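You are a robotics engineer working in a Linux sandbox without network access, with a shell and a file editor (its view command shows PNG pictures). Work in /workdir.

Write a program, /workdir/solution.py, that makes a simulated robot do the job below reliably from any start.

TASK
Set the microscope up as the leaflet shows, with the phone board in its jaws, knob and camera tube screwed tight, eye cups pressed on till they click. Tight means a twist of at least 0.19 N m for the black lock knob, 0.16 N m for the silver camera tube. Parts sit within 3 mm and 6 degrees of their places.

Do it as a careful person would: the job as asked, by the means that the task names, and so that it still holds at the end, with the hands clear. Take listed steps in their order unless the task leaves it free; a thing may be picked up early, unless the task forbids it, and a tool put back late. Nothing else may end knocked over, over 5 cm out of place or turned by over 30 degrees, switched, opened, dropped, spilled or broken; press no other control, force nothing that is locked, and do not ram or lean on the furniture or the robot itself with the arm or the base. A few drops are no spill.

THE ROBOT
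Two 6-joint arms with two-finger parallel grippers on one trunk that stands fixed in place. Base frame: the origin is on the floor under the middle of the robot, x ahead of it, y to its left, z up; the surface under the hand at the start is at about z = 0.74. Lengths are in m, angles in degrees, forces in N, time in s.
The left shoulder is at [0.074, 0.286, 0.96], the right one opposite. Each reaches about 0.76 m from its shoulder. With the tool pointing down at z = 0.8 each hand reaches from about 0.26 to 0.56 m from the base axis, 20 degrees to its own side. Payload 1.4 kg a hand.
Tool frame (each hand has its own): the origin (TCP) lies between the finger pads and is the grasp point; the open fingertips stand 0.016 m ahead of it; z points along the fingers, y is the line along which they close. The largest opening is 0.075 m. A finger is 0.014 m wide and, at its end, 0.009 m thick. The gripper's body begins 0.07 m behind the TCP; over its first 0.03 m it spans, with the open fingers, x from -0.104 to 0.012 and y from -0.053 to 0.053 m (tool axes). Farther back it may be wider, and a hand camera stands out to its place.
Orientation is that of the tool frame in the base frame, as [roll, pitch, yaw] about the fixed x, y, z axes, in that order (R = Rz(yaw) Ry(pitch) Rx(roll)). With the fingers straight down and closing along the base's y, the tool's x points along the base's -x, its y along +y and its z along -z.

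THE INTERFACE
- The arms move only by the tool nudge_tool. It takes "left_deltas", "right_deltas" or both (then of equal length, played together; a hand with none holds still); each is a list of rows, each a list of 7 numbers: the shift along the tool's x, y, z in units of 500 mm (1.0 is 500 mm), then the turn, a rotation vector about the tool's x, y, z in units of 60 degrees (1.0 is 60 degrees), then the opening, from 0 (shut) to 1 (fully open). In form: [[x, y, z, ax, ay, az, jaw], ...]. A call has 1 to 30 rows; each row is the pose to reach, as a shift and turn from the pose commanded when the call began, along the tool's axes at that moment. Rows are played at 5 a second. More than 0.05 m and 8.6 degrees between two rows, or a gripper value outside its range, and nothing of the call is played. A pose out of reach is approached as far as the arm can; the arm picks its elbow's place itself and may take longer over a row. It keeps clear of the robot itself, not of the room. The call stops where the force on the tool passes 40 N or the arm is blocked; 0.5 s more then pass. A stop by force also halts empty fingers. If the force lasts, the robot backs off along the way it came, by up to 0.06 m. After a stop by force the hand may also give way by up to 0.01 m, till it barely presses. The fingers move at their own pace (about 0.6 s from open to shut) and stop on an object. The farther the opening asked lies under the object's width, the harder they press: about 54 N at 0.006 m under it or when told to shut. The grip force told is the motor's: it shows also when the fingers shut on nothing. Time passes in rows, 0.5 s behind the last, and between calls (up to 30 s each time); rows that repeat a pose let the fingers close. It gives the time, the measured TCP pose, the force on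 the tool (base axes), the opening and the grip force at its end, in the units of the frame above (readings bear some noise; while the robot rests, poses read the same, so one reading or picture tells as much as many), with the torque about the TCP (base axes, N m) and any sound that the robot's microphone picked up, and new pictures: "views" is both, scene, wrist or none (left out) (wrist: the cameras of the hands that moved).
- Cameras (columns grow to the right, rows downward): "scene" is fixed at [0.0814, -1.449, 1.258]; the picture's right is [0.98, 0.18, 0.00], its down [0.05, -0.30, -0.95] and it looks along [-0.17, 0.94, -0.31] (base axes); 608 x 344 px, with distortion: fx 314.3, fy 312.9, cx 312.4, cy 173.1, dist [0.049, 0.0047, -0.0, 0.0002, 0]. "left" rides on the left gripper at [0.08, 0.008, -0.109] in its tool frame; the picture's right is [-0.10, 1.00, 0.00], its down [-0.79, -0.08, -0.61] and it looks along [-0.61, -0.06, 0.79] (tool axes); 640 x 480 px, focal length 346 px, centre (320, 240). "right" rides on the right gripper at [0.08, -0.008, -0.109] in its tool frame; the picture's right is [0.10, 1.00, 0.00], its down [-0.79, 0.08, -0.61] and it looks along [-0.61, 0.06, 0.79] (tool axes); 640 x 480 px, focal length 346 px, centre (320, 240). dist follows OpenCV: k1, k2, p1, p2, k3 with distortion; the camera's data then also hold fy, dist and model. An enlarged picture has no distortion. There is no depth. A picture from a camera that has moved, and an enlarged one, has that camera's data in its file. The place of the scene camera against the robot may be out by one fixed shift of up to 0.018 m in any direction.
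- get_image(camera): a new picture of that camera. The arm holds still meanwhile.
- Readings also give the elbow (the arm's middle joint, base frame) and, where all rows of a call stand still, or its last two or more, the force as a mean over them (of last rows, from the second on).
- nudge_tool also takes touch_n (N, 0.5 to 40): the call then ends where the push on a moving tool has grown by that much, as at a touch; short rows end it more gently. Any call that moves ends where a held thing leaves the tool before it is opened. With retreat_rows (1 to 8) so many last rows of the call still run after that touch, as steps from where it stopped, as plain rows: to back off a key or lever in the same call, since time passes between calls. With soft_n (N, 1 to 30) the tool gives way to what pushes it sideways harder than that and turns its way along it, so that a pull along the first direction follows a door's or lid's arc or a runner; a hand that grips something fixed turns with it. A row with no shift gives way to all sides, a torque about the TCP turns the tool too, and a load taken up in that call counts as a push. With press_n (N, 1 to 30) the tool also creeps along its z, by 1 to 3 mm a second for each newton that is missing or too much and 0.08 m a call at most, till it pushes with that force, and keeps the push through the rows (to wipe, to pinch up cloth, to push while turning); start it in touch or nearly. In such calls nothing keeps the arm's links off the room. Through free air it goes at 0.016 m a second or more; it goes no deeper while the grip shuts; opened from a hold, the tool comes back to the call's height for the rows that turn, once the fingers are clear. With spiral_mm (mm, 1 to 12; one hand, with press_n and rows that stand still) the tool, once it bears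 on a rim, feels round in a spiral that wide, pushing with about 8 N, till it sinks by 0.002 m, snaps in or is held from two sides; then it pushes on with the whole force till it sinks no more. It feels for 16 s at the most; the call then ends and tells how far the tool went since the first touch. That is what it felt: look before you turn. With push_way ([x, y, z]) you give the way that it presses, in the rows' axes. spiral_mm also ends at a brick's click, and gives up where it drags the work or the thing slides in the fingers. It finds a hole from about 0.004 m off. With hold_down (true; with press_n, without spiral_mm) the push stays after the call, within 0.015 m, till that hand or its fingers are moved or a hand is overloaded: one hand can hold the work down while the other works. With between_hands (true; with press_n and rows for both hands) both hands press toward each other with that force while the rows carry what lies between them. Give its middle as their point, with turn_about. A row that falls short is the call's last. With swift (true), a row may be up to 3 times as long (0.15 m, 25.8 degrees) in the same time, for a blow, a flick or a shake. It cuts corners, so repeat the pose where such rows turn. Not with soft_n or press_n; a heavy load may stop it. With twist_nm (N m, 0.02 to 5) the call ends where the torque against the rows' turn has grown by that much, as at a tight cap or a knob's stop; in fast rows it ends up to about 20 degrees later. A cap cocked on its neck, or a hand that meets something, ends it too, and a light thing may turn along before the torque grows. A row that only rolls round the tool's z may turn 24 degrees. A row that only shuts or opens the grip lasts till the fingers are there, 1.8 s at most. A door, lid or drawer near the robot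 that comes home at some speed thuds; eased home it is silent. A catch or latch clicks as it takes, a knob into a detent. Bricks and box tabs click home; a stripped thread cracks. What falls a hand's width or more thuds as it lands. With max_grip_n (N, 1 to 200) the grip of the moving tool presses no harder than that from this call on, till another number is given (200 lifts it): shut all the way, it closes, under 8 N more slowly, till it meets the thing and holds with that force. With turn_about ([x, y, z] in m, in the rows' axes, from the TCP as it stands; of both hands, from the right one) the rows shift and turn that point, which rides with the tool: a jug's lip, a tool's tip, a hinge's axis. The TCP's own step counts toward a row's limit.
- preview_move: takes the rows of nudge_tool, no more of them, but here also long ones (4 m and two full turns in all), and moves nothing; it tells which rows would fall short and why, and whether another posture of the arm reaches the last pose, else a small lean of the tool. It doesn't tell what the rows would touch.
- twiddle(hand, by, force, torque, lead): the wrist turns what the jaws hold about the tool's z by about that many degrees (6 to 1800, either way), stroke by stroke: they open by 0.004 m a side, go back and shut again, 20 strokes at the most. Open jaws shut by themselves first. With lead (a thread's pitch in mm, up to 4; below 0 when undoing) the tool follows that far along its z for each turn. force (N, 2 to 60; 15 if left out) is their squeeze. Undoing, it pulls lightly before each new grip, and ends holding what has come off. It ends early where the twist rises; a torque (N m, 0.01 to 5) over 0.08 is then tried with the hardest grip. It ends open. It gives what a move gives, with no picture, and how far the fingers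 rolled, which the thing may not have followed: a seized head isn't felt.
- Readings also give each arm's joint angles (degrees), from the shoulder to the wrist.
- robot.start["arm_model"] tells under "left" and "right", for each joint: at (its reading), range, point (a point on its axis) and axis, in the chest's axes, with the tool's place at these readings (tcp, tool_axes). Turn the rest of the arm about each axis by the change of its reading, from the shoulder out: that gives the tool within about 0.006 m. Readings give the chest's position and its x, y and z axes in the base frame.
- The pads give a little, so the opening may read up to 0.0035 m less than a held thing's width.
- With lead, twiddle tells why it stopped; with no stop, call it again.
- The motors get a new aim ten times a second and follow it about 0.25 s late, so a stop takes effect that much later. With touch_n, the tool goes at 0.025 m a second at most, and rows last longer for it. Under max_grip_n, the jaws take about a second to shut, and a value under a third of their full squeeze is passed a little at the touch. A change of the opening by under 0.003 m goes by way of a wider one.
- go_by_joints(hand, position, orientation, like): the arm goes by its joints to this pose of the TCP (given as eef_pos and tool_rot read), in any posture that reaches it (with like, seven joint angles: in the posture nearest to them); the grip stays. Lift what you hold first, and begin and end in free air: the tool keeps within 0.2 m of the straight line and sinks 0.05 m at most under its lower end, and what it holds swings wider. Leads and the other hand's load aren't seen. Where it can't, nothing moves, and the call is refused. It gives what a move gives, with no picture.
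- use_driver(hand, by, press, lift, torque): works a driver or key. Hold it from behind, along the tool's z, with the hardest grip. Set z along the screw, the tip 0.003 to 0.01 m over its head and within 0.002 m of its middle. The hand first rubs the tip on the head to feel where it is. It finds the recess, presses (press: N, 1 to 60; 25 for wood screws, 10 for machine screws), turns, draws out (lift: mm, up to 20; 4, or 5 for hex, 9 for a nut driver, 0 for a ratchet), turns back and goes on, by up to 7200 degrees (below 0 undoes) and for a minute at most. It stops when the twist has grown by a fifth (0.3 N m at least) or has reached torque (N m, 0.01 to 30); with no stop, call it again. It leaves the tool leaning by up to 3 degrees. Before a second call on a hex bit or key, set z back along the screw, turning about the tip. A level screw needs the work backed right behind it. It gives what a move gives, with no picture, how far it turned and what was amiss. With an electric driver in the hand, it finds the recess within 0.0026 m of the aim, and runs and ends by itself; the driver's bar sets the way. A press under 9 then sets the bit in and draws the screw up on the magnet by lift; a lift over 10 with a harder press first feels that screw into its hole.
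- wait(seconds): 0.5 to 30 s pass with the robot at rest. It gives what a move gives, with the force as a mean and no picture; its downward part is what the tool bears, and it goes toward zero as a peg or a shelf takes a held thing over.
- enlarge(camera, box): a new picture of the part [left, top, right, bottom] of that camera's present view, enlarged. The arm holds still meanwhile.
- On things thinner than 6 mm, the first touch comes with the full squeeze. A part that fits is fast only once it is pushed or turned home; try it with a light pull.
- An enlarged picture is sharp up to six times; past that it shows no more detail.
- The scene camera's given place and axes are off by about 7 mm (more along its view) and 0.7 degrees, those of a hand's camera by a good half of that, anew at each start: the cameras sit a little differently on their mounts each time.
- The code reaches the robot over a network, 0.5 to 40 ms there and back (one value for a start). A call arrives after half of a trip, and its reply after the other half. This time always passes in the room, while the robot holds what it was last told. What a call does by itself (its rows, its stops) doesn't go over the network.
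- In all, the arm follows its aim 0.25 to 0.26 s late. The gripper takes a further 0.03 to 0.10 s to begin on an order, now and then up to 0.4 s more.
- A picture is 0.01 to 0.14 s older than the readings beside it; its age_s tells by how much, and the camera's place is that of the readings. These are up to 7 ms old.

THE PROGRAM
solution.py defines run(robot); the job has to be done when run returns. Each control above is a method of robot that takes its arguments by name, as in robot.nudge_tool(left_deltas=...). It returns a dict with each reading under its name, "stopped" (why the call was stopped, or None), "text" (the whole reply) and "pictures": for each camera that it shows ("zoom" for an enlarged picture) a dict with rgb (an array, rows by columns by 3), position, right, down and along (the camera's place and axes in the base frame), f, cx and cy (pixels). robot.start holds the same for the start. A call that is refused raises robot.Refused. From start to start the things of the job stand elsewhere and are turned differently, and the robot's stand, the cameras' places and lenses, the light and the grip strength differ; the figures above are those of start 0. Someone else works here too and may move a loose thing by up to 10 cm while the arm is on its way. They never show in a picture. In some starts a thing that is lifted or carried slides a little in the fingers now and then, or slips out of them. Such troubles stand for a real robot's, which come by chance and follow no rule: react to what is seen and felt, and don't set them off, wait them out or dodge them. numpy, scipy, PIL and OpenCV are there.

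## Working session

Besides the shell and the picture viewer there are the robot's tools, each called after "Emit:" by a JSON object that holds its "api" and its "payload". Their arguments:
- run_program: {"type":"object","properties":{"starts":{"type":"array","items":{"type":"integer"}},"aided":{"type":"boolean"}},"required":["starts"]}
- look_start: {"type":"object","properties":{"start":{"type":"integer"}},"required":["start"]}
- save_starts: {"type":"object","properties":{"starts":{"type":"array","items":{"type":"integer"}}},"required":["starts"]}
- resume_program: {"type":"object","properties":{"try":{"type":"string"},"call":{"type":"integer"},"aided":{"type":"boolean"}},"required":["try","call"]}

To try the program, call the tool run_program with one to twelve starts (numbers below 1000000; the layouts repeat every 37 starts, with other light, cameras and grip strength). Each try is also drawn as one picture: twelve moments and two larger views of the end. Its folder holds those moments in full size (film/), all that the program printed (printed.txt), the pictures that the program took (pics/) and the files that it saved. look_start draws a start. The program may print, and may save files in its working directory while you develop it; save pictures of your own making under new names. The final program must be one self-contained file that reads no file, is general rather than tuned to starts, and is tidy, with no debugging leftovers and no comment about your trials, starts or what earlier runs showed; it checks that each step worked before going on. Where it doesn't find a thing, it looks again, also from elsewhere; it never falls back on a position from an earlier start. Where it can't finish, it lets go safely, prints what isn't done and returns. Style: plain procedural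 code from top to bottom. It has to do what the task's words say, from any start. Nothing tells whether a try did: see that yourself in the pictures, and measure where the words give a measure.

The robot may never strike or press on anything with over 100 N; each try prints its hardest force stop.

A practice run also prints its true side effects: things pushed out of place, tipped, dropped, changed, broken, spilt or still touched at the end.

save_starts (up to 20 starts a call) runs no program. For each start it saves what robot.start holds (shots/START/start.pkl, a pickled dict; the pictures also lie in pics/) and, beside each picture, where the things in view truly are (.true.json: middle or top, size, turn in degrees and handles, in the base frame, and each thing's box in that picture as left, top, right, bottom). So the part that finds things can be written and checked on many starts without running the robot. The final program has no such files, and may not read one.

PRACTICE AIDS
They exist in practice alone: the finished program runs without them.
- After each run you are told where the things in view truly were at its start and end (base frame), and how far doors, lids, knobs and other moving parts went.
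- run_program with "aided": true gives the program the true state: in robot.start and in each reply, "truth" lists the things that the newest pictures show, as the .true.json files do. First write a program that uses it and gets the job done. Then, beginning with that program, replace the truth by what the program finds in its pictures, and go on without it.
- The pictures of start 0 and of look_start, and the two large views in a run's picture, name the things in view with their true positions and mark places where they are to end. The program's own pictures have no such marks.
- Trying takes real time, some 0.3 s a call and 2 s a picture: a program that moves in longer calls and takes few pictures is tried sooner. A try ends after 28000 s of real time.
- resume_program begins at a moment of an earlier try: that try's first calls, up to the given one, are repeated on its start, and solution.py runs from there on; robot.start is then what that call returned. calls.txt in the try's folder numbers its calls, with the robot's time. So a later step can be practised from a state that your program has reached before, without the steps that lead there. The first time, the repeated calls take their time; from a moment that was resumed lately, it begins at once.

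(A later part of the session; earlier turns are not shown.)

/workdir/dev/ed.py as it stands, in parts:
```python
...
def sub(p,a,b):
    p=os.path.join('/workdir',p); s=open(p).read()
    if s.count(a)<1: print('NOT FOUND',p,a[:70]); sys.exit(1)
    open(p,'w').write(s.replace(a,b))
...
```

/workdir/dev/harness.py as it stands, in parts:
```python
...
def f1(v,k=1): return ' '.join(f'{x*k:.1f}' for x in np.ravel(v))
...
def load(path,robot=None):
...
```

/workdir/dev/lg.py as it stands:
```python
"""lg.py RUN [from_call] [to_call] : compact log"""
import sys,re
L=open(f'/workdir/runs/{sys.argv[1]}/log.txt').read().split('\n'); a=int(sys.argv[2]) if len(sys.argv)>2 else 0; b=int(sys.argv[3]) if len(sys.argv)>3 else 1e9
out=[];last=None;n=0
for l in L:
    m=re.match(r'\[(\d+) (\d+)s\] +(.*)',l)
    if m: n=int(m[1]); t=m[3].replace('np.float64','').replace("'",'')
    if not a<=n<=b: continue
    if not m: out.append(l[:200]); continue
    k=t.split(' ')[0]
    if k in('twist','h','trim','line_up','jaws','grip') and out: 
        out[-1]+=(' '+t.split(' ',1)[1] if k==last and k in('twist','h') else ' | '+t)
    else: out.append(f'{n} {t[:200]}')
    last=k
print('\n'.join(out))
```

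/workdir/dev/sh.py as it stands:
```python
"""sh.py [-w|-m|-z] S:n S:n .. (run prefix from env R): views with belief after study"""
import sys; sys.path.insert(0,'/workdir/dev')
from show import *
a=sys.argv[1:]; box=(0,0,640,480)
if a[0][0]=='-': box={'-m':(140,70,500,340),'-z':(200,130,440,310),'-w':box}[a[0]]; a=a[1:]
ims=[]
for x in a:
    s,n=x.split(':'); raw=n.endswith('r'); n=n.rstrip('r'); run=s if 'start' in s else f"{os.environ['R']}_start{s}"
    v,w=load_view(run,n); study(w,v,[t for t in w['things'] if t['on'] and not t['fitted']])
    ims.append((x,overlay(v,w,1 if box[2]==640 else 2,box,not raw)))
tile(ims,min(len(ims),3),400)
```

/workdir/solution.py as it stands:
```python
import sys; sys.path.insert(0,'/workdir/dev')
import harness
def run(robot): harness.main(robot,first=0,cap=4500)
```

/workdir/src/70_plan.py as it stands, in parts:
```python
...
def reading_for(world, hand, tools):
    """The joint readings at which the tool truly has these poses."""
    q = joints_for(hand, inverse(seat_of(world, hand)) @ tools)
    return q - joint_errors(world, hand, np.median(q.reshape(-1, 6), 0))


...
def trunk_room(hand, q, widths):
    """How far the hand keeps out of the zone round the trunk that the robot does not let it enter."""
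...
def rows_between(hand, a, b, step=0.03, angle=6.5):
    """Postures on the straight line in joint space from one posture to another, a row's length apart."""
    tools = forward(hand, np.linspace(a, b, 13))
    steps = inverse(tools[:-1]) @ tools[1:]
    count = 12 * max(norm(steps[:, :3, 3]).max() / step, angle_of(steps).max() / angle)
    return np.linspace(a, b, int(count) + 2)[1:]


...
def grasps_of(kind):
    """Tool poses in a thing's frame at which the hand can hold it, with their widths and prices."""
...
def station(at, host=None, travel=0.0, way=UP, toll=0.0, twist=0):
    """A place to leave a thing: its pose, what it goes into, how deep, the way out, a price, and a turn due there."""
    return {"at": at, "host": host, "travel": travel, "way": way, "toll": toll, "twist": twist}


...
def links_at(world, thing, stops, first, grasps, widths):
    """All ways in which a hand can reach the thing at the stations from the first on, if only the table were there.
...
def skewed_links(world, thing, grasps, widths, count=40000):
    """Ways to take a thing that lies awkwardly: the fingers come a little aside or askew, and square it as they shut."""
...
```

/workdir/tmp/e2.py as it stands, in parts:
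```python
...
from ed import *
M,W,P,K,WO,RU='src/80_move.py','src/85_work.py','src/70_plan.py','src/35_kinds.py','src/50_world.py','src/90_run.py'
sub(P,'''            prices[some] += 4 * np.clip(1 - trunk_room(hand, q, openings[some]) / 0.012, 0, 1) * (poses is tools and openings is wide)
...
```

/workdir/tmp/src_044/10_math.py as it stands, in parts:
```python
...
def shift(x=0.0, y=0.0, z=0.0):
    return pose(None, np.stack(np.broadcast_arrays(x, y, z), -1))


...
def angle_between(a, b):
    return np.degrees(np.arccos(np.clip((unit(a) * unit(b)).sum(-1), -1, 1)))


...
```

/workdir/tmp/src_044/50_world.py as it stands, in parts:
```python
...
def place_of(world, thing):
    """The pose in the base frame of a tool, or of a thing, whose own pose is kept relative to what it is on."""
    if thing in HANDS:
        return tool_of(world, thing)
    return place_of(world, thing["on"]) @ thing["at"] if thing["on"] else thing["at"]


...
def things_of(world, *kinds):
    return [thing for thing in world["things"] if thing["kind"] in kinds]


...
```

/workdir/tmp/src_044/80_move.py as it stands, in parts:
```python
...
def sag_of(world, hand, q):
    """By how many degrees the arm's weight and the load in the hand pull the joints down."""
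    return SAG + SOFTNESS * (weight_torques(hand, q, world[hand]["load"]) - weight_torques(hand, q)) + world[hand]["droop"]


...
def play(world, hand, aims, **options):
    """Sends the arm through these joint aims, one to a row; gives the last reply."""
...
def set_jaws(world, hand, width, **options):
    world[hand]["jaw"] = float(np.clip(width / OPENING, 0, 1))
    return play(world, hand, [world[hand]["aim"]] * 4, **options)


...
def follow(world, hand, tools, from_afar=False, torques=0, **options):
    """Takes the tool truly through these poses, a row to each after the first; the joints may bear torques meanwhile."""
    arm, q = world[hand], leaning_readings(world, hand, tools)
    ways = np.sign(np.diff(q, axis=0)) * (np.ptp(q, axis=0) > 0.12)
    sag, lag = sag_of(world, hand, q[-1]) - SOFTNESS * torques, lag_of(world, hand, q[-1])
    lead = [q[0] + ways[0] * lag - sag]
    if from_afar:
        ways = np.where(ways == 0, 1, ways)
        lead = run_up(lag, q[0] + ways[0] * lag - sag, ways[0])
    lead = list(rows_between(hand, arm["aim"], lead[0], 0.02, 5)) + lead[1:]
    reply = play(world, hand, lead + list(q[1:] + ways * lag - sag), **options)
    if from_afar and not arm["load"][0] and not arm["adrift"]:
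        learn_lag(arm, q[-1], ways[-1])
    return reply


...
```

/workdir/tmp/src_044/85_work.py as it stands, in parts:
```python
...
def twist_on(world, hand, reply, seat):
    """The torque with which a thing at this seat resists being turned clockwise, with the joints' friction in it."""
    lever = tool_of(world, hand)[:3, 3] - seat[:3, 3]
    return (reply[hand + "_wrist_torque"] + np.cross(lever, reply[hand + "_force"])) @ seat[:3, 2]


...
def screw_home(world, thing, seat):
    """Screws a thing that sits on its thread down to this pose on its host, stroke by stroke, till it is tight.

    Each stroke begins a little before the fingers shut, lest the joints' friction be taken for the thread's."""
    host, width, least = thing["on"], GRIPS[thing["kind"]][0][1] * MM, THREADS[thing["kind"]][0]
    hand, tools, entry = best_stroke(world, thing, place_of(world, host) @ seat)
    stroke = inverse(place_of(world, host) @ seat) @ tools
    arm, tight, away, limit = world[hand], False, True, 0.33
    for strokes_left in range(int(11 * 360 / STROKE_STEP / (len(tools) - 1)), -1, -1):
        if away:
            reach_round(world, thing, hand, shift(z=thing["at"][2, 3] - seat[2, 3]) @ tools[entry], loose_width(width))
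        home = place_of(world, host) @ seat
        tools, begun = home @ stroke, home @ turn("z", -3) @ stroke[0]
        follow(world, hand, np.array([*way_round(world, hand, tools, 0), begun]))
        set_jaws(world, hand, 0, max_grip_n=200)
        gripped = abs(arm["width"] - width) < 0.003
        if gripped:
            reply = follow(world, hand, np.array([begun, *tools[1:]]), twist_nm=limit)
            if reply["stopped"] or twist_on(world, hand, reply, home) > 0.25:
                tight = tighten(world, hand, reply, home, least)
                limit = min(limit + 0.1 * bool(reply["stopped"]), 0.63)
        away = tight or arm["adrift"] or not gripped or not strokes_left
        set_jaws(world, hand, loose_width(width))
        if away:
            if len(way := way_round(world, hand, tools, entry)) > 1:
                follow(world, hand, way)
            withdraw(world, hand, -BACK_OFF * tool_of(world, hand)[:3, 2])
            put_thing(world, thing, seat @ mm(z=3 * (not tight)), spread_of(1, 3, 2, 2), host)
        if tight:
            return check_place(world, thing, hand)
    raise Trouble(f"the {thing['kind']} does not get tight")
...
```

```bash
cd /workdir; python - <<'EOF'
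import sys; sys.path.insert(0,'dev')
from ed import *
sub('src/80_move.py','''    world[hand]["jaw"] = float(np.clip(width / OPENING, 0, 1))
    return play(world, hand, [world[hand]["aim"]] * 4, **options)
''','''    """Shuts the fingers, or opens them to a width; as they open, the arm stops pushing."""
    arm = world[hand]
    arm["jaw"] = float(np.clip(width / OPENING, 0, 1))
    return play(world, hand, [arm["read"] - sag_of(world, hand, arm["read"]) if width else arm["aim"]] * 4, **options)
''')
sub('src/80_move.py','''    lead = list(rows_between(hand, arm["aim"], lead[0], 0.02, 5)) + lead[1:]
''','''    lead = [] if "twist_nm" in options else list(rows_between(hand, arm["aim"], lead[0], 0.02, 5)) + lead[1:]
''')
sub('src/85_work.py','''    Each stroke begins a little before the fingers shut, lest the joints' friction be taken for the thread's."""''',
'''    Each stroke begins a little before the fingers shut, lest the joints' friction be taken for the thread's.
    Fingers that slip off may have met the thread's end, so the next stroke is a short one that feels for it."""''')
sub('src/85_work.py','''    arm, tight, away, limit = world[hand], False, True, 0.33
''','''    arm, tight, slipped, away, limit = world[hand], False, False, True, 0.33
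''')
sub('src/85_work.py','''            reply = follow(world, hand, np.array([begun, *tools[1:]]), twist_nm=limit)
            if reply["stopped"] or twist_on(world, hand, reply, home) > 0.25:
''','''            reply = follow(world, hand, np.array([begun, *tools[1:3 if slipped else None]]), twist_nm=limit)
            slipped = arm["width"] < width - 0.006
            if not slipped and (reply["stopped"] or twist_on(world, hand, reply, home) > 0.25):
''')
sub('src/85_work.py','''        away = tight or arm["adrift"] or not gripped or not strokes_left
''','''        away = tight or slipped or arm["adrift"] or not gripped or not strokes_left
''')
EOF
python dev/lg.py 044_start43 88 200 | cut -c1-200 | head -80; cat dev/why.py; cat dev/top.py
```

```text
89 look plate 0.82/1.0 [-0.3 0.2 0.1 | -0.3 0.2 0.2] err -5.2 -2.9 -0.1
90 follow 32.0 off(world) 0.0 -0.5 0.0 ang 0.4 F 0.3 -0.5 2.1
91 follow 45.0 off(world) 1.0 -0.6 0.0 ang 0.4 F -1.1 1.1 0.3
92 follow 40.6 off(world) 0.6 0.8 -0.3 ang 0.1 F -0.3 -1.2 -3.0
92 FIND AGAIN plate
94 look 
96 look 
98 look 
98 guesses plate 3 3 0.72/1 0.58/176
98 FOUND plate 200.7 -335.9 745.0 tilt 0
98 look plate 0.93/0.2 [0.2 0.7 0.0 | -0.0 0.0 -0.3] err -5.9 -2.7 0.0
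98 look plate 0.88/0.5 [0.5 -0.6 0.2 | -0.1 -0.0 0.1] err -5.7 -2.6 0.0
98 look plate 0.82/1.0 [0.9 -0.8 0.1 | -0.1 -0.3 0.2] err -5.5 -2.6 0.0
98 MOVE plate None
98 SWAP False
98 MOVE plate None
98 SHOVE plate (right, 0.0 25.0 0.0)
100 look plate None
101 follow 32.0 off(world) 0.8 -0.0 -0.2 ang 0.3 F -1.0 -0.3 1.2
102 follow 25.0 off(world) 2.6 -1.2 0.0 ang 0.6 F 2.4 -1.9 -1.2
103 follow 40.1 off(world) 1.5 0.8 -1.1 ang 0.2 F 0.0 1.1 -2.6
103 FIND AGAIN plate
105 look 
107 look 
109 look 
109 guesses plate 3 3 0.77/0 0.63/180 0.36/172 0.36/172
109 FOUND plate 199.5 -316.8 745.0 tilt 0
109 look plate 0.93/0.3 [1.0 -0.5 0.0 | -0.0 0.0 -0.2] err -5.0 -2.0 0.0
109 look plate 0.88/0.8 [0.5 0.5 -0.1 | 0.0 -0.1 0.3] err -5.2 -2.0 0.0
109 look plate 0.90/0.9 [-1.6 0.7 0.1 | 0.1 0.1 0.1] err -5.5 -2.5 0.1
109 MOVE plate None
109 SWAP False
109 MOVE plate None
109 SHOVE plate (right, -0.0 -25.0 0.0)
111 look plate None
112 follow 32.0 off(world) 0.5 0.2 0.3 ang 0.1 F -0.1 -0.6 1.8
113 follow 25.0 off(world) 2.3 0.0 0.1 ang 0.6 F 2.5 1.8 -1.8
114 follow 40.2 off(world) -0.9 0.3 -1.0 ang 0.2 F -0.1 -0.9 -2.4
114 FIND AGAIN plate
116 look 
118 look 
120 look 
120 guesses plate 3 3 0.72/1 0.62/179 0.42/170 0.27/0
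120 FOUND plate 199.3 -331.8 745.0 tilt 0
120 look plate 0.92/0.1 [0.1 0.3 0.0 | -0.0 0.0 0.2] err -6.0 -2.6 0.0
120 look plate 0.85/0.3 [0.3 0.1 -0.0 | 0.0 -0.1 -0.0] err -6.0 -2.6 0.0
120 look plate 0.86/0.8 [-0.2 -1.3 0.1 | -0.1 0.1 -0.0] err -5.7 -2.6 -0.0
120 MOVE plate None
120 SWAP False
120 MOVE plate None
120 SHOVE plate (right, -0.0 -70.0 0.0)
122 look plate 0.76/1.2 [-0.2 -0.2 0.0 | -0.4 0.2 0.5] err -5.5 -2.8 0.0
123 follow 32.0 off(world) 0.6 0.3 0.1 ang 0.1 F 0.4 -0.6 2.7
124 follow 70.0 off(world) -0.2 0.6 1.9 ang 0.4 F -2.4 2.0 0.1
125 follow 39.3 off(world) 0.6 -0.2 0.7 ang 0.1 F -0.5 -1.5 -3.4
125 FIND AGAIN plate
127 look 
129 look 
131 look 
131 guesses plate 3 3 0.79/0 0.65/180 0.36/180
131 FOUND plate 186.2 -389.9 745.0 tilt 0
131 look plate 0.92/0.3 [0.9 0.6 0.0 | -0.0 -0.0 -0.2] err -7.1 -2.0 0.0
131 look plate None
131 look plate 0.88/0.7 [-0.3 -1.2 0.2 | -0.1 -0.0 0.2] err -6.8 -2.4 0.0
131 MOVE plate None
131 SWAP False
131 MOVE plate None
131 SHOVE plate (right, 0.0 25.0 0.0)
133 look plate 0.94/0.3 [-0.7 -0.2 0.0 | -0.0 0.0 -0.1] err -6.9 -3.3 0.0
134 follow 32.0 off(world) 0.2 1.4 -0.1 ang 0.1 F -0.7 -0.6 2.9
135 follow 25.0 off(world) 3.3 -2.0 0.6 ang 0.8 F 1.0 -3.1 -2.1
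136 follow 39.6 off(world) -0.9 0.5 0.1 ang 0.2 F 1.6 0.1 -3.6
136 FIND AGAIN plate
138 look 
140 look 
142 look 
142 guesses plate 3 3 0.73/0 0.59/180 0.37/179 0.27/172 0.25/180
142 FOUND plate 187.1 -376.0 745.0 tilt 0
142 look plate 0.91/0.3 [1.0 -0.5 -0.0 | -0.0 -0.0 0.2] err -5.3 -2.2 -0.0
142 look plate 0.79/0.1 [-0.0 0.2 -0.0 | 0.0 0.0 0.0] err -5.3 -2.2 -0.0
"""why.py STATE STEP : why is there no move"""
import sys; sys.path.insert(0,'/workdir/dev')
from harness import *
from collections import Counter
def blockers(w,thing,hand,stops,L):
    outs=np.array([stops[k]['way']*(stops[k]['travel']+.02) for k in L['stop']]); c=Counter()
    wide=L['opening']
    bad={}
    for name,P,least in (('at',L['tool'],.0015),('out',pose(None,outs)@L['tool'],.005),('back',L['tool']@shift(z=-BACK_OFF),.005)):
        q=reading_for(w,hand,P); bad['lim']=bad.get('lim',False)|(slack_of(q)<2); bad['trunk']=bad.get('trunk',False)|(3*trunk_room(hand,q,wide)<least)
        C,r=arm_balls(frames_at(w,hand,q),wide); bad['table']=bad.get('table',False)|((C[...,2]-TABLE-r).min(1)<least)
        for t in present(w):
            if t is not thing: bad[t['kind']]=bad.get(t['kind'],False)|((solid_distance(t['shape'],apply(inverse(place_of(w,t)),C))-r).min(1)<least)
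    return Counter('+'.join(k for k in bad if bad[k][i]) or 'ok' for i in range(len(L))).most_common(40)
def why(w,step):
    kind=step[0]; goals=seat_stations(w,kind,free_seats(w,*step[:3]),step[3]*MM)
    for thing in [t for t in w['things'] if t['kind']==kind and not t['fitted']]:
        print(kind,f1(middle_of(w,thing),1e3),'tilt',f1(angle_between(place_of(w,thing)[:3,2],UP)),'yaw',f1(heading(place_of(w,thing))),'base',f1(present(w,'base')[0]['at'][:2,3],1e3),f1(heading(present(w,'base')[0]['at'])))
        g,wd,gp=grasps_of(kind); stops=[station(place_of(w,thing),travel=thing['sunk'])]+goals
        L=np.concatenate(links_at(w,thing,stops,0,g,wd)+[skewed_links(w,thing,g,wd)])
        for s in range(len(stops)):
            for h,hand in enumerate(HANDS):
                l=L[(L['stop']==s)&(L['hand']==h)]
                if len(l):
                    b=blockers(w,thing,hand,stops,l); b=sorted(b,key=lambda x:(x[0]!='ok',x[0].count('+'),-x[1]))[:6]
                    print('  stop',s,hand,len(l),' '.join(f'{k}:{v}' for k,v in b))
if __name__=='__main__':
    for a in sys.argv[1:]:
        s,i=a.split(':'); w=load(f'/workdir/tmp/dry{s}_{i}.pkl' if '/' not in s else s)[1]; why(w,STEPS[int(i.strip('f'))])
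"""top.py S:STEP:x,y .. : plan view of a world round a place (x up, y left), 50 mm grid"""
import sys; sys.path.insert(0,'/workdir/dev')
from harness import *
def plan(w,c,half=.13,n=300):
    im=np.full((n,n,3),255,np.uint8); P=lambda p:np.int32(np.stack([(c[1]-p[...,1]),(c[0]-p[...,0])],-1)/half*n/2+n/2)
    for g in np.arange(-.7,.9,.05):
        cv2.line(im,P(np.array([g,-1])),P(np.array([g,1])),(235,235,235)); cv2.line(im,P(np.array([-1,g])),P(np.array([1,g])),(235,235,235))
    cv2.line(im,P(np.array([.167,-.47])),P(np.array([.167,.47])),(0,0,255))
    F=[]
    for t in present(w):
        at=place_of(w,t); pts=apply(at,t['shape']['points'])
        for f,p,nn in zip(t['shape']['faces'],t['shape']['paints'],t['shape']['normals']@at[:3,:3].T):
            if nn[2]>.05: F.append((pts[f][:,2].mean()+1e-4*(PALETTE[p].sum()<150),P(pts[f]),tuple(map(int,np.clip(PALETTE[p][::-1]*(.6+.4*nn[2])+20,0,235)))))
    for z,p,col in sorted(F,key=lambda f:f[0]): cv2.fillConvexPoly(im,p,col)
    cv2.rectangle(im,(0,0),(n-1,n-1),0); return im
if __name__=='__main__':
    ims=[]
    for a in sys.argv[1:]:
        s,i,c=a.split(':'); w=load(f'/workdir/tmp/dry{s}_{i}.pkl' if '/' not in s else s)[1]; ims.append((a,plan(w,eval(c))))
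    tile(ims,4,flip=False)
```

```bash
cd /workdir; python dev/lg.py 044_start43 60 92 | cut -c1-200; python dev/why.py runs/044_start43/s0.pkl:0; python dev/top.py runs/044_start43/s0.pkl:0:.25,-.3 runs/044_start43/f0.pkl:0:.25,-.3 runs/044_start38/s3.pkl:3:.66,.1 runs/044_start38/f3.pkl:3:.66,.1; python dev/why.py runs/044_start38/s3.pkl:3
```

```text
65 look 
67 look 
69 look 
69 guesses lamp 3 3 0.61/90 0.38/91 0.33/90 0.32/90 0.28/69
69 FOUND lamp 494.0 -120.8 749.0 tilt 90
69 look lamp 0.63/0.7 [-0.4 -0.7 -2.0 | -0.1 1.1 -0.6] err -2.2 -5.6 -0.1
69 look lamp 0.70/2.3 [1.0 1.9 3.3 | 0.2 -1.0 0.5] err -0.9 -6.1 -0.4
69 look lamp 0.66/0.6 [-0.1 0.4 0.5 | -0.1 -0.2 0.2] err -0.7 -6.2 -0.4
73 look 
75 look 
77 look 
77 guesses jaw 3 3 0.63*/5 0.63*/2 0.57/20 0.48/21 0.30*/16
77 FOUND jaw 209.3 418.8 754.9 tilt 5
77 look jaw 0.87/0.6 [1.7 2.1 0.3 | 0.9 -0.4 -0.4] err 3.8 -3.4 2.0
77 look jaw 0.91/0.7 [-1.0 0.6 0.2 | 0.1 0.2 0.0] err 4.1 -3.2 2.0
77 look jaw None
80 look 
82 look 
84 look 
84 guesses lamp 3 3 0.64/90 0.36/93 0.33/89 0.29/69 0.28/90
84 FOUND lamp 389.9 16.8 749.0 tilt 90
84 look lamp 0.69/0.4 [0.8 0.7 0.9 | 0.2 -0.7 0.0] err -1.8 -4.6 -0.1
84 look lamp 0.68/1.2 [-0.7 0.1 -1.2 | -0.5 0.4 0.0] err -1.5 -4.9 -0.1
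84 look lamp 0.71/0.9 [-0.2 -0.2 -0.8 | 0.1 0.5 -0.4] err -1.2 -4.8 -0.2
84 STATE s0 missing []
84 MOVE plate None
84 SWAP False
84 MOVE plate None
84 SHOVE plate (right, -0.0 -45.0 0.0)
89 look plate 0.82/1.0 [-0.3 0.2 0.1 | -0.3 0.2 0.2] err -5.2 -2.9 -0.1
90 follow 32.0 off(world) 0.0 -0.5 0.0 ang 0.4 F 0.3 -0.5 2.1
91 follow 45.0 off(world) 1.0 -0.6 0.0 ang 0.4 F -1.1 1.1 0.3
92 follow 40.6 off(world) 0.6 0.8 -0.3 ang 0.1 F -0.3 -1.2 -3.0
92 FIND AGAIN plate
plate 210.0 -300.7 744.9 tilt 0.1 yaw 85.3 base 268.6 -126.4 -93.6
  stop 0 left 25 trunk:10 trunk+base:10 trunk+table:2 trunk+table+base:3
  stop 0 right 567 trunk:481 trunk+table:54 lim+trunk:18 trunk+base:11 trunk+table+base:2 lim+trunk+table:1
  stop 1 left 45 ok:8 base:17 lim:2 eyepiece:1 base+eyepiece:14 lim+base:3
  stop 1 right 77 ok:14 base:31 trunk+base:16 base+eyepiece:14 trunk+table+base:1 table+base+eyepiece:1
lamp 712.7 88.9 748.2 tilt 89.3 yaw -131.1 base 484.9 -196.0 -90.4
  stop 1 right 153 ok:77 body:33 base:14 base+jaw:6 lim+body:2 lim+base:2
  stop 2 left 33 ok:17 base:9 lim:5 table+base:2
  stop 2 right 117 ok:67 base:15 base+jaw:10 table+base:2 base+plate+jaw:2 base+jaw+board:1
lamp 590.7 73.1 758.9 tilt 52.9 yaw -90.0 base 484.9 -196.0 -90.4
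  stop 0 left 3727 ok:1061 tray:2496 lim:29 camera:4 table:2 table+tray:53
  stop 0 right 1135 ok:111 tray:955 lim:1 table+tray:65 lim+tray:3
  stop 1 right 153 ok:77 body:33 base:14 base+jaw:6 lim+body:2 lim+base:2
  stop 2 left 33 ok:17 base:9 lim:5 table+base:2
  stop 2 right 117 ok:67 base:15 base+jaw:10 table+base:2 base+plate+jaw:2 base+jaw+board:1
```

View /workdir/tmp/a.png

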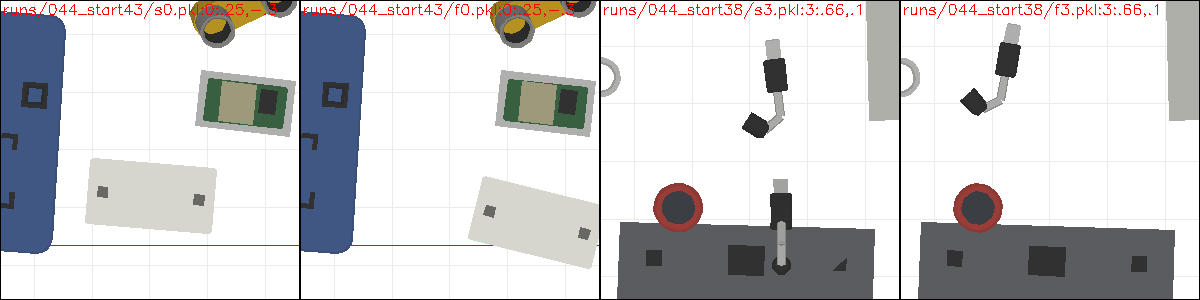

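```bash
cd /workdir; cat > /tmp/m2.py <<'EOF'
import sys; sys.path.insert(0,'/workdir/dev')
from harness import *
for f in ('s0','f0'):
    w=load(f'runs/044_start43/{f}.pkl')[1]
    t=things_of(w,'plate')[0]
    g,wd,gp=grasps_of('plate'); stops=[station(place_of(w,t))]
    for nm,L in (('square',np.concatenate(links_at(w,t,stops,0,g,wd))),('skew',skewed_links(w,t,g,wd))):
        L=L[L['hand']==1]
        q=reading_for(w,'right',L['tool']); r=trunk_room('right',q,L['opening']); r2=trunk_room('right',reading_for(w,'right',L['tool']@shift(z=-BACK_OFF)),L['opening'])
        k=np.argsort(-np.minimum(r,r2))[:4]
        for i in k: print(f,nm,f1(r[i],1e3),f1(r2[i],1e3),'tilt',f1(angle_between(L['tool'][i][:3,2],-UP)),f1(L['tool'][i][:3,2],10),'open',f1(L['opening'][i],1e3),f1(q[i]))
EOF
python /tmp/m2.py; for r in runs/04[0-3]_start6 ; do echo $r; grep -a -m3 "MOVE plate" $r/log.txt; done
```

```text
s0 square -21.4 -19.1 tilt 22.5 -0.3 -3.8 -9.2 open 72.0 35.0 22.6 150.7 20.1 106.5 -46.9
s0 square -21.5 -19.6 tilt 22.5 -0.3 -3.8 -9.2 open 72.0 34.9 23.1 150.9 19.4 106.5 -47.1
s0 square -21.5 -17.8 tilt 15.0 -0.2 -2.6 -9.7 open 72.0 29.9 15.7 155.1 16.6 101.6 -53.3
s0 square -21.5 -18.4 tilt 15.0 -0.2 -2.6 -9.7 open 72.0 29.7 16.3 155.2 15.9 101.6 -53.4
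s0 skew -8.5 -1.8 tilt 10.4 -1.3 -1.2 -9.8 open 74.7 17.5 17.2 149.2 22.0 93.7 -42.1
s0 skew -9.2 -3.0 tilt 9.9 -1.2 -1.2 -9.9 open 74.8 17.4 16.4 150.0 21.3 94.0 -43.6
s0 skew -10.2 -4.0 tilt 9.6 -1.2 -1.2 -9.9 open 73.9 17.8 16.0 150.5 20.9 94.1 -42.7
s0 skew -10.6 -5.1 tilt 9.2 -1.0 -1.2 -9.9 open 65.6 19.3 14.0 152.9 19.8 94.1 -54.9
f0 square -38.0 -33.1 tilt 22.5 -0.9 -3.7 -9.2 open 72.0 11.8 17.0 160.9 10.6 109.8 -61.7
f0 square -38.2 -33.3 tilt 22.5 -0.9 -3.7 -9.2 open 72.0 11.6 17.7 161.1 9.7 109.8 -61.9
f0 square -38.4 -33.9 tilt 22.5 -0.9 -3.7 -9.2 open 72.0 11.3 18.5 161.2 8.6 109.9 -62.3
f0 square -39.6 -34.6 tilt 15.0 -0.6 -2.5 -9.7 open 72.0 4.5 9.8 163.7 9.9 103.8 -70.1
f0 skew -25.5 -19.2 tilt 9.5 -1.3 -1.0 -9.9 open 70.6 -6.7 11.8 156.4 17.4 96.3 -61.4
f0 skew -27.7 -21.3 tilt 9.7 -1.3 -1.0 -9.9 open 74.2 -6.9 11.9 156.3 17.6 96.3 -62.3
f0 skew -28.9 -22.8 tilt 8.7 -1.1 -1.1 -9.9 open 67.9 -5.4 10.0 158.6 15.8 96.4 -65.6
f0 skew -29.7 -23.7 tilt 4.8 -0.8 0.2 -10.0 open 73.4 -14.0 8.4 157.4 18.0 89.7 -67.5
runs/042_start6
[82 691s] MOVE plate None
[82 693s] MOVE plate None
```

```bash
cd /workdir; python dev/lg.py 044_start38 100 330 | grep -a -E "MOVE lamp|SHOVE|FOUND|PRINT|FAILED" | cut -c1-200 | head -50; ls shots | head -50 | tr '\n' ' '
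```

```text
187 MOVE lamp None
187 MOVE lamp (left, (12.65), 631.4 73.4 rest 52, tilt, 30, 23.4 72.2 41.2 42.8 104.4 20.2)
197 MOVE lamp (left, (11.34), 491.7 401.4 rest 68, tilt, 47, -30.2 49.7 90.7 42.4 44.4 -89.4) | grip (0.77, slid, 0.3)
203 MOVE lamp (left, (8.29), 491.9 401.7 rest 69, tilt, 25, -33.8 51.1 89.1 45.4 67.2 86.5)
211 MOVE lamp (left, (6.92), 561.7 23.3 rest 0, tilt, 46, 18.0 71.1 39.8 55.3 47.4 -66.3) | grip (0.55, slid, 0.5) | grip (0.55, slid, 1.0)
235 MOVE lamp (right, (1.23), 561.3 22.4 rest 3, tilt, 41, 27.5 73.7 35.0 46.9 52.3 -53.3)
245 MOVE lamp (right, (0.27), goal, tilt, 37, 25.9 37.4 102.7 3.1 103.2 21.4) | grip (0.54, slid, 0.8) | grip (0.61, slid, 2.3)
257 MOVE lamp None
257 MOVE lamp None
257 MOVE lamp None
257 SHOVE lamp (left, 0.0 25.0 0.0)
271 FOUND lamp 716.8 91.4 749.0 tilt 90
271 MOVE lamp None
271 MOVE lamp None
271 MOVE lamp None
271 SHOVE lamp (left, 0.0 25.0 0.0)
282 FOUND lamp 718.9 108.8 749.0 tilt 89
282 MOVE lamp None
282 MOVE lamp None
282 MOVE lamp None
282 SHOVE lamp (left, 0.0 25.0 0.0)
293 FOUND lamp 724.3 123.6 749.0 tilt 90
293 MOVE lamp None
293 MOVE lamp None
293 MOVE lamp None
293 SHOVE lamp (left, 0.0 25.0 0.0)
304 FOUND lamp 725.5 135.2 749.0 tilt 90
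304 MOVE lamp None
304 MOVE lamp None
304 MOVE lamp None
304 SHOVE lamp (left, 12.5 21.7 0.0)
315 FOUND lamp 729.2 150.3 749.0 tilt 89
315 MOVE lamp None
315 MOVE lamp None
315 MOVE lamp None
315 PRINT Trying again: no way was found to bring the lamp to its place.
315 MOVE lamp None
315 MOVE lamp None
315 MOVE lamp None
315 PRINT Trying again: no way was found to bring the lamp to its place.
315 MOVE lamp None
315 MOVE lamp None
315 MOVE lamp None
315 PRINT Trying again: no way was found to bring the lamp to its place.
315 MOVE lamp None
315 MOVE lamp None
315 MOVE lamp None
315 FAILED lamp Trouble(no way was found to bring the lamp to its place)
0 1 10 11 12 13 14 15 16 17 18 19 2 3 4 5 6 7 8 9 
```

```bash
cd /workdir; python dev/lg.py 044_start48 432 560 | cut -c1-210 | head -120
```

```text
432 follow 45.0 off(world) 0.4 -1.2 -1.4 ang 0.5 F -0.8 -0.2 -2.2
433 look body 0.57/0.6 [0.5 -0.7 0.2 | 0.5 0.3 0.3] err 11.8 -1.7 1.3
433 STATE s9 after body
433 MOVE tube (left, (3.83), 214.7 399.1 rest 0, tilt, 0, -26.0 14.8 146.5 22.6 91.8 -26.1)
437 look tube 0.00/0.0 [-0.0 0.0 0.0 | -0.0 -0.0 0.0]
437 PRINT Trying again: the tube is not where it was.
437 FIND AGAIN tube
439 look 
441 look 
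443 look 
443 guesses tube 3 3 0.74/2 0.57/178 0.35/92 0.34/92 0.33/87
443 FOUND tube 215.4 399.9 757.0 tilt 0
443 look tube 0.78/0.8 [-2.2 -1.1 -0.1 | -0.2 0.1 0.4]
443 look tube 0.73/0.9 [1.2 -0.4 0.0 | -0.2 -0.2 -0.2]
443 look tube 0.14/2.4 [3.6 2.1 1.2 | 0.2 -0.4 0.0]
443 MOVE tube (left, (3.82), 214.0 399.7 rest 0, tilt, 0, -26.4 15.1 146.2 23.1 91.8 -25.2)
445 look tube 0.00/0.0 [-0.0 -0.0 -0.0 | -0.0 -0.0 0.0]
446 follow 37.0 off(world) 1.4 0.8 0.1 ang 0.3 F -0.1 0.2 1.6 | jaws 32.9 60.3
448 follow 30.0 off(world) -1.0 -0.4 -0.4 ang 0.1 F 0.2 -0.4 -4.4 | grip (0.12, slid, 16.9) | grip (0.51, slid, 45.9)
449 look tube 0.50/3.5 [-18.7 -4.9 27.0 | -10.9 41.8 0.0]
449 MOVE tube (left, (0.95), goal, tilt, 44, 67.4 29.5 82.0 51.1 131.2 61.7) | grip (0.35, slid, 6.3) | grip (0.35, slid, 55.8)
451 look base None ; body 0.58/0.8 ; arm 0.72/1.0 ; column None | line_up miss 2.65
458 follow 8.5 off(world) 5.0 -4.2 8.3 ang 2.1 F 0.2 -0.6 3.5 | h 1.8 1.8 1.8
460 SOUND [heard: thud, thud] | jaws 45.1 0.0
461 SOUND [heard: thud]
461 follow 45.0 off(world) -0.0 0.0 -1.8 ang 0.2 F -0.2 -1.6 -2.9
462 look tube 0.10/2.0 [0.8 0.9 2.2 | -0.5 1.4 -0.0]
467 look tube 0.23/2.8 [3.2 -2.9 -5.9 | 1.8 1.8 0.6]
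469 look tube 0.31/3.1 [3.4 -3.6 -15.3 | -3.9 1.5 2.1]
471 look tube 0.25/1.3 [1.2 2.8 8.5 | 5.9 -0.6 -1.6]
471 FIND AGAIN tube
473 look tube 0.27/1.5 [3.2 -0.8 -12.1 | -0.2 -2.6 -3.1]
475 look tube 0.28/1.5 [4.6 -2.3 0.6 | -5.5 7.1 -5.1]
477 look tube 0.19/1.2 [-0.8 6.4 9.5 | 5.3 2.8 0.3]
479 look 
481 look 
483 look 
483 guesses tube 3 3 0.44*/77 0.43/82 0.42*/102 0.38/83 0.36/97
483 FOUND tube 268.1 18.3 757.3 tilt 77
483 look tube None
483 look tube None
483 look tube 0.60/0.2 [0.3 0.4 0.4 | 0.2 -0.7 0.3]
483 MOVE tube (left, (5.17), 268.7 2.0 rest 77, tilt, 40, 43.7 23.5 140.2 -10.8 63.6 -35.8)
488 look tube 0.11/0.8 [-0.9 1.8 -0.5 | -0.6 -0.3 -0.6]
488 PRINT Trying again: the tube is not where it was.
488 FIND AGAIN tube
490 look 
492 look 
494 look 
494 guesses tube 3 3 0.34*/77 0.24*/77 0.20/90 0.18/90 0.18/90
494 FOUND tube 287.0 35.1 764.2 tilt 77
494 look tube 0.24/1.3 [1.4 2.3 3.9 | 0.8 -2.3 -1.4]
494 look tube 0.76/1.1 [-1.1 -4.7 -0.4 | -0.3 -0.0 0.2]
494 look tube 0.20/2.6 [-5.1 3.8 2.6 | 0.2 0.4 -0.2]
494 MOVE tube (left, (5.12), 282.7 18.5 rest 77, tilt, 40, 39.9 21.9 140.1 -7.2 61.8 -44.6)
496 look tube 0.11/0.9 [0.3 1.2 -0.6 | 2.2 -0.3 0.4]
496 PRINT Trying again: the tube is not where it was.
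496 FIND AGAIN tube
498 look 
500 look 
502 look 
502 guesses tube 3 3 0.31/98 0.31*/99 0.24/90 0.23/96 0.21/90
502 FOUND tube 307.7 38.7 756.7 tilt 98
502 look tube 0.55/0.3 [0.4 -0.4 0.4 | -0.4 -1.4 -0.1]
502 look tube 0.23/2.8 [-2.3 0.8 -3.8 | -0.1 0.2 0.0]
502 look tube 0.42/1.4 [-0.1 0.3 1.1 | 0.2 -1.8 0.1]
502 MOVE tube (left, (7.65), 306.9 22.3 rest 99, tilt, 25, 44.7 25.5 129.1 7.0 78.0 -43.7)
504 look tube 0.19/1.7 [-2.3 0.2 2.7 | -0.3 -0.3 0.0]
504 PRINT Trying again: the tube is not where it was.
504 FIND AGAIN tube
506 look 
508 look 
510 look 
510 guesses tube 3 3 0.34*/51 0.33*/50 0.31*/117 0.26/93 0.20/90
510 FOUND tube 307.4 35.6 762.5 tilt 51
510 look tube 0.59/0.3 [0.1 0.1 0.4 | -0.7 -0.9 -0.1]
510 look tube 0.15/1.6 [-1.9 -0.5 2.3 | -0.0 0.4 0.6]
510 look tube 0.58/2.5 [-0.1 4.5 -0.4 | 0.5 0.8 -0.4]
510 MOVE tube (left, (6.26), 306.0 49.0 rest 50, tilt, 37, 57.3 23.6 139.4 -14.7 105.1 -22.7)
512 look tube 0.20/0.9 [0.8 -1.0 -0.8 | 0.7 0.2 0.7]
513 follow 37.0 off(world) -0.9 0.9 -0.8 ang 0.1 F -2.8 1.8 3.3 | jaws 0.3 46.4 | jaws 50.3 0.1
516 follow 45.0 off(world) 0.7 -1.2 1.1 ang 0.3 F 2.3 -3.2 -1.8
516 PRINT Trying again: the fingers did not close on the tube as they should.
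516 FIND AGAIN tube
518 look 
520 look 
522 look 
522 guesses tube 3 3 0.32/99 0.31/99 0.31/81 0.30/81 0.29*/101
522 FOUND tube 308.9 38.9 757.1 tilt 99
522 look tube 0.57/0.3 [0.6 0.7 0.1 | 0.1 -1.5 0.0]
522 look tube 0.21/2.5 [-1.8 0.6 -3.6 | -0.2 -0.0 -0.8]
522 look tube 0.42/2.0 [0.3 -2.6 1.3 | 0.0 -1.6 0.4]
522 MOVE tube (left, (7.47), 308.9 22.3 rest 100, tilt, 26, 43.9 25.8 129.3 5.8 76.5 -43.9)
524 look tube 0.18/1.9 [-1.6 -1.5 3.1 | -0.3 -0.4 0.1]
525 follow 37.0 off(world) -0.7 0.9 6.1 ang 0.7 F -3.4 4.2 8.9 | trim -0.7 1.0 6.0 jolt 0.0 | trim -0.8 1.1 5.9 jolt 0.3 | trim -0.3 1.7 5.7 jolt 0.7 | trim -0.1 1.4 5.8 jolt 1.0
530 follow 45.0 off(world) 0.9 -0.7 0.5 ang 0.3 F 2.1 -1.7 -0.7
530 PRINT Trying again: the fingers did not get round the tube.
530 MOVE tube (left, (8.61), 308.9 22.3 rest 100, tilt, 27, 38.7 33.4 114.6 26.4 65.3 -49.4)
532 look tube 0.11/2.7 [2.7 -0.4 -5.9 | -2.0 0.1 0.3]
532 PRINT Trying again: the tube is not where it was.
532 FIND AGAIN tube
534 look 
536 look 
538 look 
538 guesses tube 3 3 0.23*/85 0.22/90 0.21/90 0.20/90 0.19*/91
540 look 
542 look 
544 look 
544 guesses tube 3 3 0.41*/97 0.40*/106 0.37/95 0.32*/65 0.32/102
544 FOUND tube 420.3 -108.2 758.9 tilt 97
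544 look tube 0.48/1.4 [0.6 -0.3 4.9 | -0.4 -4.0 -0.5]
544 look tube None
544 look tube 0.45/1.0 [1.9 -3.5 -2.0 | -2.5 -0.5 -0.0]
544 MOVE tube None
544 SWAP False
544 MOVE tube (right, (20.42), 438.6 -108.1 rest 97, tilt, 23, 18.4 55.0 77.0 54.2 66.9 1.5)
544 PUT ASIDE camera
544 MOVE camera (right, (1.27), 459.8 -114.8 rest 0, tilt, 8, 25.7 49.8 78.0 47.2 88.6 -7.1)
549 look camera 0.69/0.6 [0.1 -0.1 -0.1 | 0.2 -0.1 0.1] err 11.8 -3.0 1.0
550 follow 37.0 off(world) 0.0 -0.1 0.2 ang 0.3 F -0.3 0.0 1.8 | jaws 40.9 60.0
```

```bash
cd /workdir; R=044 python dev/sh.py -m 48:437 48:449 48:441 48:443; cat src/40_fit.py
```

```text
# ----------------------------------------------------------------------------------------------
# Seeing: the shapes' edges are laid over a picture and pulled onto the edges found there
# ----------------------------------------------------------------------------------------------

def make_view(picture, camera):
    """A picture with its camera's pose. Colours are kept as brightness and two colour differences."""
    rgb = picture["rgb"].astype(np.float32)
    return {"rgb": picture["rgb"], "tones": cv2.GaussianBlur(tones_of(rgb), (0, 0), 0.7), "camera": camera,
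            "f": float(picture["f"]), "centre": np.array([picture["cx"], picture["cy"]], float) - 0.5,
            "size": np.array(rgb.shape[1::-1])}


def tones_of(rgb):
    mix = np.array([[0.333, 0.6, -0.35], [0.334, -0.6, -0.35], [0.333, 0.0, 0.7]], np.float32)
    return (np.sqrt(rgb + 6) * 20).astype(np.float32) @ mix


def project(view, local):
    return local[..., :2] / np.maximum(local[..., 2:], 1e-3) * view["f"] + view["centre"]


def rays_of(view, pixels):
    return np.concatenate([(pixels - view["centre"]) / view["f"], np.ones(pixels.shape[:-1] + (1,))], -1)


def in_frame(view, pixels, border=3):
    (x, y), (width, height) = np.moveaxis(pixels, -1, 0), view["size"] - 1
    return np.minimum(np.minimum(x, width - x), np.minimum(y, height - y)) >= border


def sample(image, pixels):
    flat = pixels.reshape(len(pixels), -1, 2).astype(np.float32)
    values = cv2.remap(image, flat, None, cv2.INTER_LINEAR, borderMode=cv2.BORDER_REPLICATE)
    return values.reshape(pixels.shape[:-1] + image.shape[2:])


def cast(scene, rays):
    """Depth, paint, normal and owner of what each ray meets first; scene lists (shape, pose in the camera)."""
    depth, paint = np.full(len(rays), np.inf), np.full(len(rays), PAINT["table"])
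    normal, owner = np.zeros((len(rays), 3)), np.full(len(rays), -1)
    ways = unit(rays)
    for index, (shape, at) in enumerate(scene):
        middle = apply(at, shape["middle"])
        near = np.flatnonzero(middle @ middle - np.maximum(ways @ middle, 0) ** 2 < shape["radius"] ** 2)
        if not len(near):
            continue
        corners, normals = apply(at, shape["points"])[shape["faces"]], shape["normals"] @ at[:3, :3].T
        offsets = (normals * corners[:, 0]).sum(1)
        front = np.flatnonzero(offsets < 0)
        walls = np.cross(corners[front], np.roll(corners[front], -1, 1)).astype(np.float32)
        some = rays[near].astype(np.float32)
        inside = some @ walls[:, 0].T <= 0
        for k in (1, 2, 3):
            inside &= some @ walls[:, k].T <= 0
        ray, face = np.nonzero(inside)
        ray, face = near[ray], front[face]
        hit = offsets[face] / np.minimum((rays[ray] * normals[face]).sum(1), -1e-9)
        np.minimum.at(depth, ray, hit)
        first = hit == depth[ray]
        ray, face = ray[first], face[first]
        paint[ray], normal[ray], owner[ray] = shape["paints"][face], normals[face], index
    return depth, paint, normal, owner


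def outline(view, scene, index, most=350):
    """Points along the visible edges of one member of the scene, with the change of colour due across them."""
    shape, at = scene[index]
    points = apply(at, shape["points"])
    front = ((shape["normals"] @ at[:3, :3].T) * points[shape["faces"][:, 0]]).sum(1) < 0
    a, b = front[shape["sides"]].T
    ends = points[shape["edges"]]
    flat = project(view, ends)
    outside = ((flat < 0).all(1) | (flat > view["size"]).all(1)).any(1)
    edges = np.flatnonzero(((a != b) | (a & shape["sharp"])) & (ends[..., 2] > 0.02).all(1) & ~outside)
    lengths = np.minimum(norm(flat[edges, 1] - flat[edges, 0]), 900)
    if lengths.sum() < 12:
        return None
    run = np.cumsum(lengths)
    gap = max(2.0, run[-1] / (2.5 * most))
    marks = np.arange(0.7, run[-1], gap)
    which = np.searchsorted(run, marks)
    edges, part = edges[which], 1 - (run[which] - marks) / lengths[which]
    local = ends[edges, 0] + part[:, None] * (ends[edges, 1] - ends[edges, 0])
    pixels = project(view, local)
    across = unit(flat[edges, 1] - flat[edges, 0])[:, ::-1] * [1, -1]
    keep = in_frame(view, pixels)
    if keep.sum() < 6:
        return None
    edges, part, local, pixels, across = (v[keep] for v in (edges, part, local, pixels, across))
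    wide = 2 + 0.0015 * view["f"] / np.maximum(local[:, 2:], 0.05)
    probes = np.stack([pixels, pixels - 1.2 * across, pixels + 1.2 * across, pixels - wide * across, pixels + wide * across])
    depth, paint, normal, owner = (v.reshape(5, len(pixels), *v.shape[1:])
                                   for v in cast(scene, rays_of(view, probes).reshape(-1, 3)))
    clear = depth[0] > local[:, 2] - 0.0006
    seam = (paint[1] == paint[2]) & ((normal[1] * normal[2]).sum(1) > 0.93) & \
        (np.abs(np.minimum(depth[1], 9) - np.minimum(depth[2], 9)) < 0.004)
    hidden = ((owner != index) & (depth < local[:, 2] - 0.002))[1:].any(0)
    if shape["paints"][0] == PAINT["hand"]:
        hidden |= (owner[1] == owner[2]) | (apply(inverse(at), local)[:, 2] < -0.045)
    else:
        hidden |= (paint[1:] == PAINT["hand"]).any(0) & np.isin(paint[1:3], (PAINT["black"], PAINT["hand"])).all(0)
    keep = clear & ~seam & ~hidden & (owner[1:3] == index).any(0)
    if keep.sum() < 6:
        return None
    tones = tones_of(PALETTE)
    return {"points": apply(inverse(at), local[keep]), "pixels": pixels[keep], "across": across[keep],
            "change": (tones[paint[2]] - tones[paint[1]])[keep], "edges": edges[keep], "part": part[keep],
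            "border": (owner[1] != owner[2])[keep], "length": keep.sum() * gap,
            "shown": keep.sum() / (keep | (hidden & ~seam)).sum() * in_frame(view, project(view, points), 0).mean()}


def edge_strength(slopes, change):
    """How well slopes of colour across an edge agree with the change that is due there."""
    due = norm(change)[:, None]
    along = (slopes * unit(change)[:, None]).sum(-1)
    size = norm(slopes)
    return np.where(due > 45, np.maximum(along, 0) * np.clip(along / (size + 1e-6), 0, 1), size)


def find_edges(view, line, reach):
    """For each outline point, the three best edges within reach across it: their offsets and their worth."""
    steps = np.arange(-reach - 2, reach + 3.0)
    along = line["across"][:, ::-1] * [1, -1]
    spots = line["pixels"][:, None] + steps[:, None] * line["across"][:, None]
    profile = sum(sample(view["tones"], spots + k * along[:, None]) for k in (-1.5, 0, 1.5)) / 3
    strength = edge_strength((profile[:, 2:] - profile[:, :-2]) / 2, line["change"])
    before, peak, after = strength[:, :-2], strength[:, 1:-1], strength[:, 2:]
    offsets = steps[2:-2] + 0.5 * (after - before) / np.maximum(2 * peak - before - after, 1e-6)
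    enough = np.maximum(0.06 * norm(line["change"]), 2.5)[:, None]
    worth = np.where((peak > before) & (peak >= after) & (peak > 0.9) & in_frame(view, spots[:, 2:-2], 1),
                     peak ** 2 / (peak ** 2 + enough ** 2), 0)
    best = np.argsort(-worth, 1)[:, :3]
    return np.clip(np.take_along_axis(offsets, best, 1), -99, 99), np.take_along_axis(worth, best, 1)


def find_shift(view, line, reach, doubt):
    """The shift of the whole outline that meets the most edges, told in the form of find_edges."""
    step = max(2, int(reach / 12))
    slopes = cv2.GaussianBlur(view["tones"], (0, 0), 0.6 * step)
    right, down = (cv2.Sobel(slopes, -1, *order, scale=step / 8) for order in ((1, 0), (0, 1)))
    grid = np.arange(-(reach // step), reach // step + 1) * step
    shifts = np.stack(np.meshgrid(grid, grid), -1).reshape(-1, 2)
    few = slice(None, None, len(line["pixels"]) // 120 + 1)
    spots, across, change = line["pixels"][few, None] + shifts, line["across"][few, None], line["change"][few]
    strength = edge_strength(sample(right, spots) * across[..., :1] + sample(down, spots) * across[..., 1:], change)
    enough = np.maximum(0.1 * norm(change), 3)[:, None]
    met = np.where(in_frame(view, spots), strength / (strength + enough), 0.15)
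    score = np.average(met, 0, sureness(change)) - 0.01 * (norm(shifts) / doubt) ** 2
    return (line["across"] @ shifts[score.argmax()])[:, None], np.ones((len(line["pixels"]), 1))


def sureness(change):
    """Edges between two colours are sure to show; those between faces of one colour may not."""
    return np.clip(norm(change) / 90, 0.3, 1)


def edge_slopes(view, line, at):
    """How the outline's points move across their edges for a small motion of the thing in its own axes."""
    local = apply(at, line["points"])
    pull = np.c_[line["across"], -(line["across"] * local[:, :2]).sum(1) / local[:, 2]] * view["f"] / local[:, 2:]
    own = pull @ at[:3, :3]
    return np.c_[own, np.cross(line["points"], own)]


def edge_misses(view, line, at, found, scale):
    """Each outline point's miss in pixels to the edge that suits it best, and the weight of that pair."""
    moved = ((project(view, apply(at, line["points"])) - line["pixels"]) * line["across"]).sum(1)
    misses = found[0] - moved[:, None]
    weights = found[1] / (1 + (misses / scale) ** 2) ** 2
    pick = weights.argmax(1)[:, None]
    return np.take_along_axis(misses, pick, 1)[:, 0], np.take_along_axis(weights, pick, 1)[:, 0]


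def match(view, scene, index, spread, most=200):
    """Fits one member of the scene, whose pose is known to within spread, to the picture's edges."""
    shape, start = scene[index]
    scene, at, prior = list(scene), start, np.linalg.inv(spread)
    line = outline(view, scene, index, most // 2)
    if line is None:
        return None
    slopes = edge_slopes(view, line, at)
    doubt = np.sqrt(np.percentile(((slopes @ spread) * slopes).sum(1), 80))
    grain = np.hypot(0.7, 0.00025 * view["f"] / max(apply(at, shape["middle"])[2], 0.05))
    stages = [(0, 6)] * int(doubt > 2.5 * grain) + [(18, 8)] * int(doubt > 10 * grain) + \
        [(8, 4)] * int(doubt > 1.5 * grain) + [(4, 2), (2.5, 1.2)]
    for reach, scale in stages:
        found = find_edges(view, line, round(reach * grain)) if reach else \
            find_shift(view, line, int(min(3 * doubt, 130)), doubt)
        for _ in range(4):
            miss, weight = edge_misses(view, line, at, found, scale * grain)
            slopes = edge_slopes(view, line, at)
            trust = weight * min(1, 70 / len(miss)) / (0.6 * scale * grain) ** 2
            information, pull = slopes.T @ (slopes * trust[:, None]), slopes.T @ (trust * miss)
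            step = np.linalg.solve(information + prior, pull - prior @ to_twist(inverse(start) @ at))
            at = at @ from_twist(step)
        scene[index] = shape, at
        line = outline(view, scene, index, most)
        if line is None:
            return None
    weight = edge_misses(view, line, at, find_edges(view, line, round(2.5 * grain)), 2 * grain)[1]
    moved = to_twist(inverse(start) @ at)
    softer = np.linalg.inv(np.eye(6) + information @ model_spread(shape, at))
    tempered = np.linalg.solve(softer @ information + prior, softer @ (information + prior) @ moved)
    slid = norm(project(view, apply(at, line["points"])) - project(view, apply(start, line["points"]))).mean()
    return {"at": at, "information": softer @ information, "moved": tempered, "surprise": np.sqrt(tempered @ prior @ tempered),
            "fit": np.average(weight, weights=sureness(line["change"])), "shown": line["shown"],
            "length": line["length"], "slid": slid}


def model_spread(shape, at):
    """How far a fit is out because the shape is not quite the thing's; its distance, told by its size, is out most."""
    middle = apply(at, shape["middle"])
    spread = np.diag([0.0001 ** 2] * 3 + [(0.00025 / shape["radius"]) ** 2] * 3)
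    spread[:3, :3] += np.outer(middle, middle) * (0.0004 / shape["radius"]) ** 2
    to_own = adjoint(inverse(at) @ pose(None, middle))
    return to_own @ spread @ to_own.T
```

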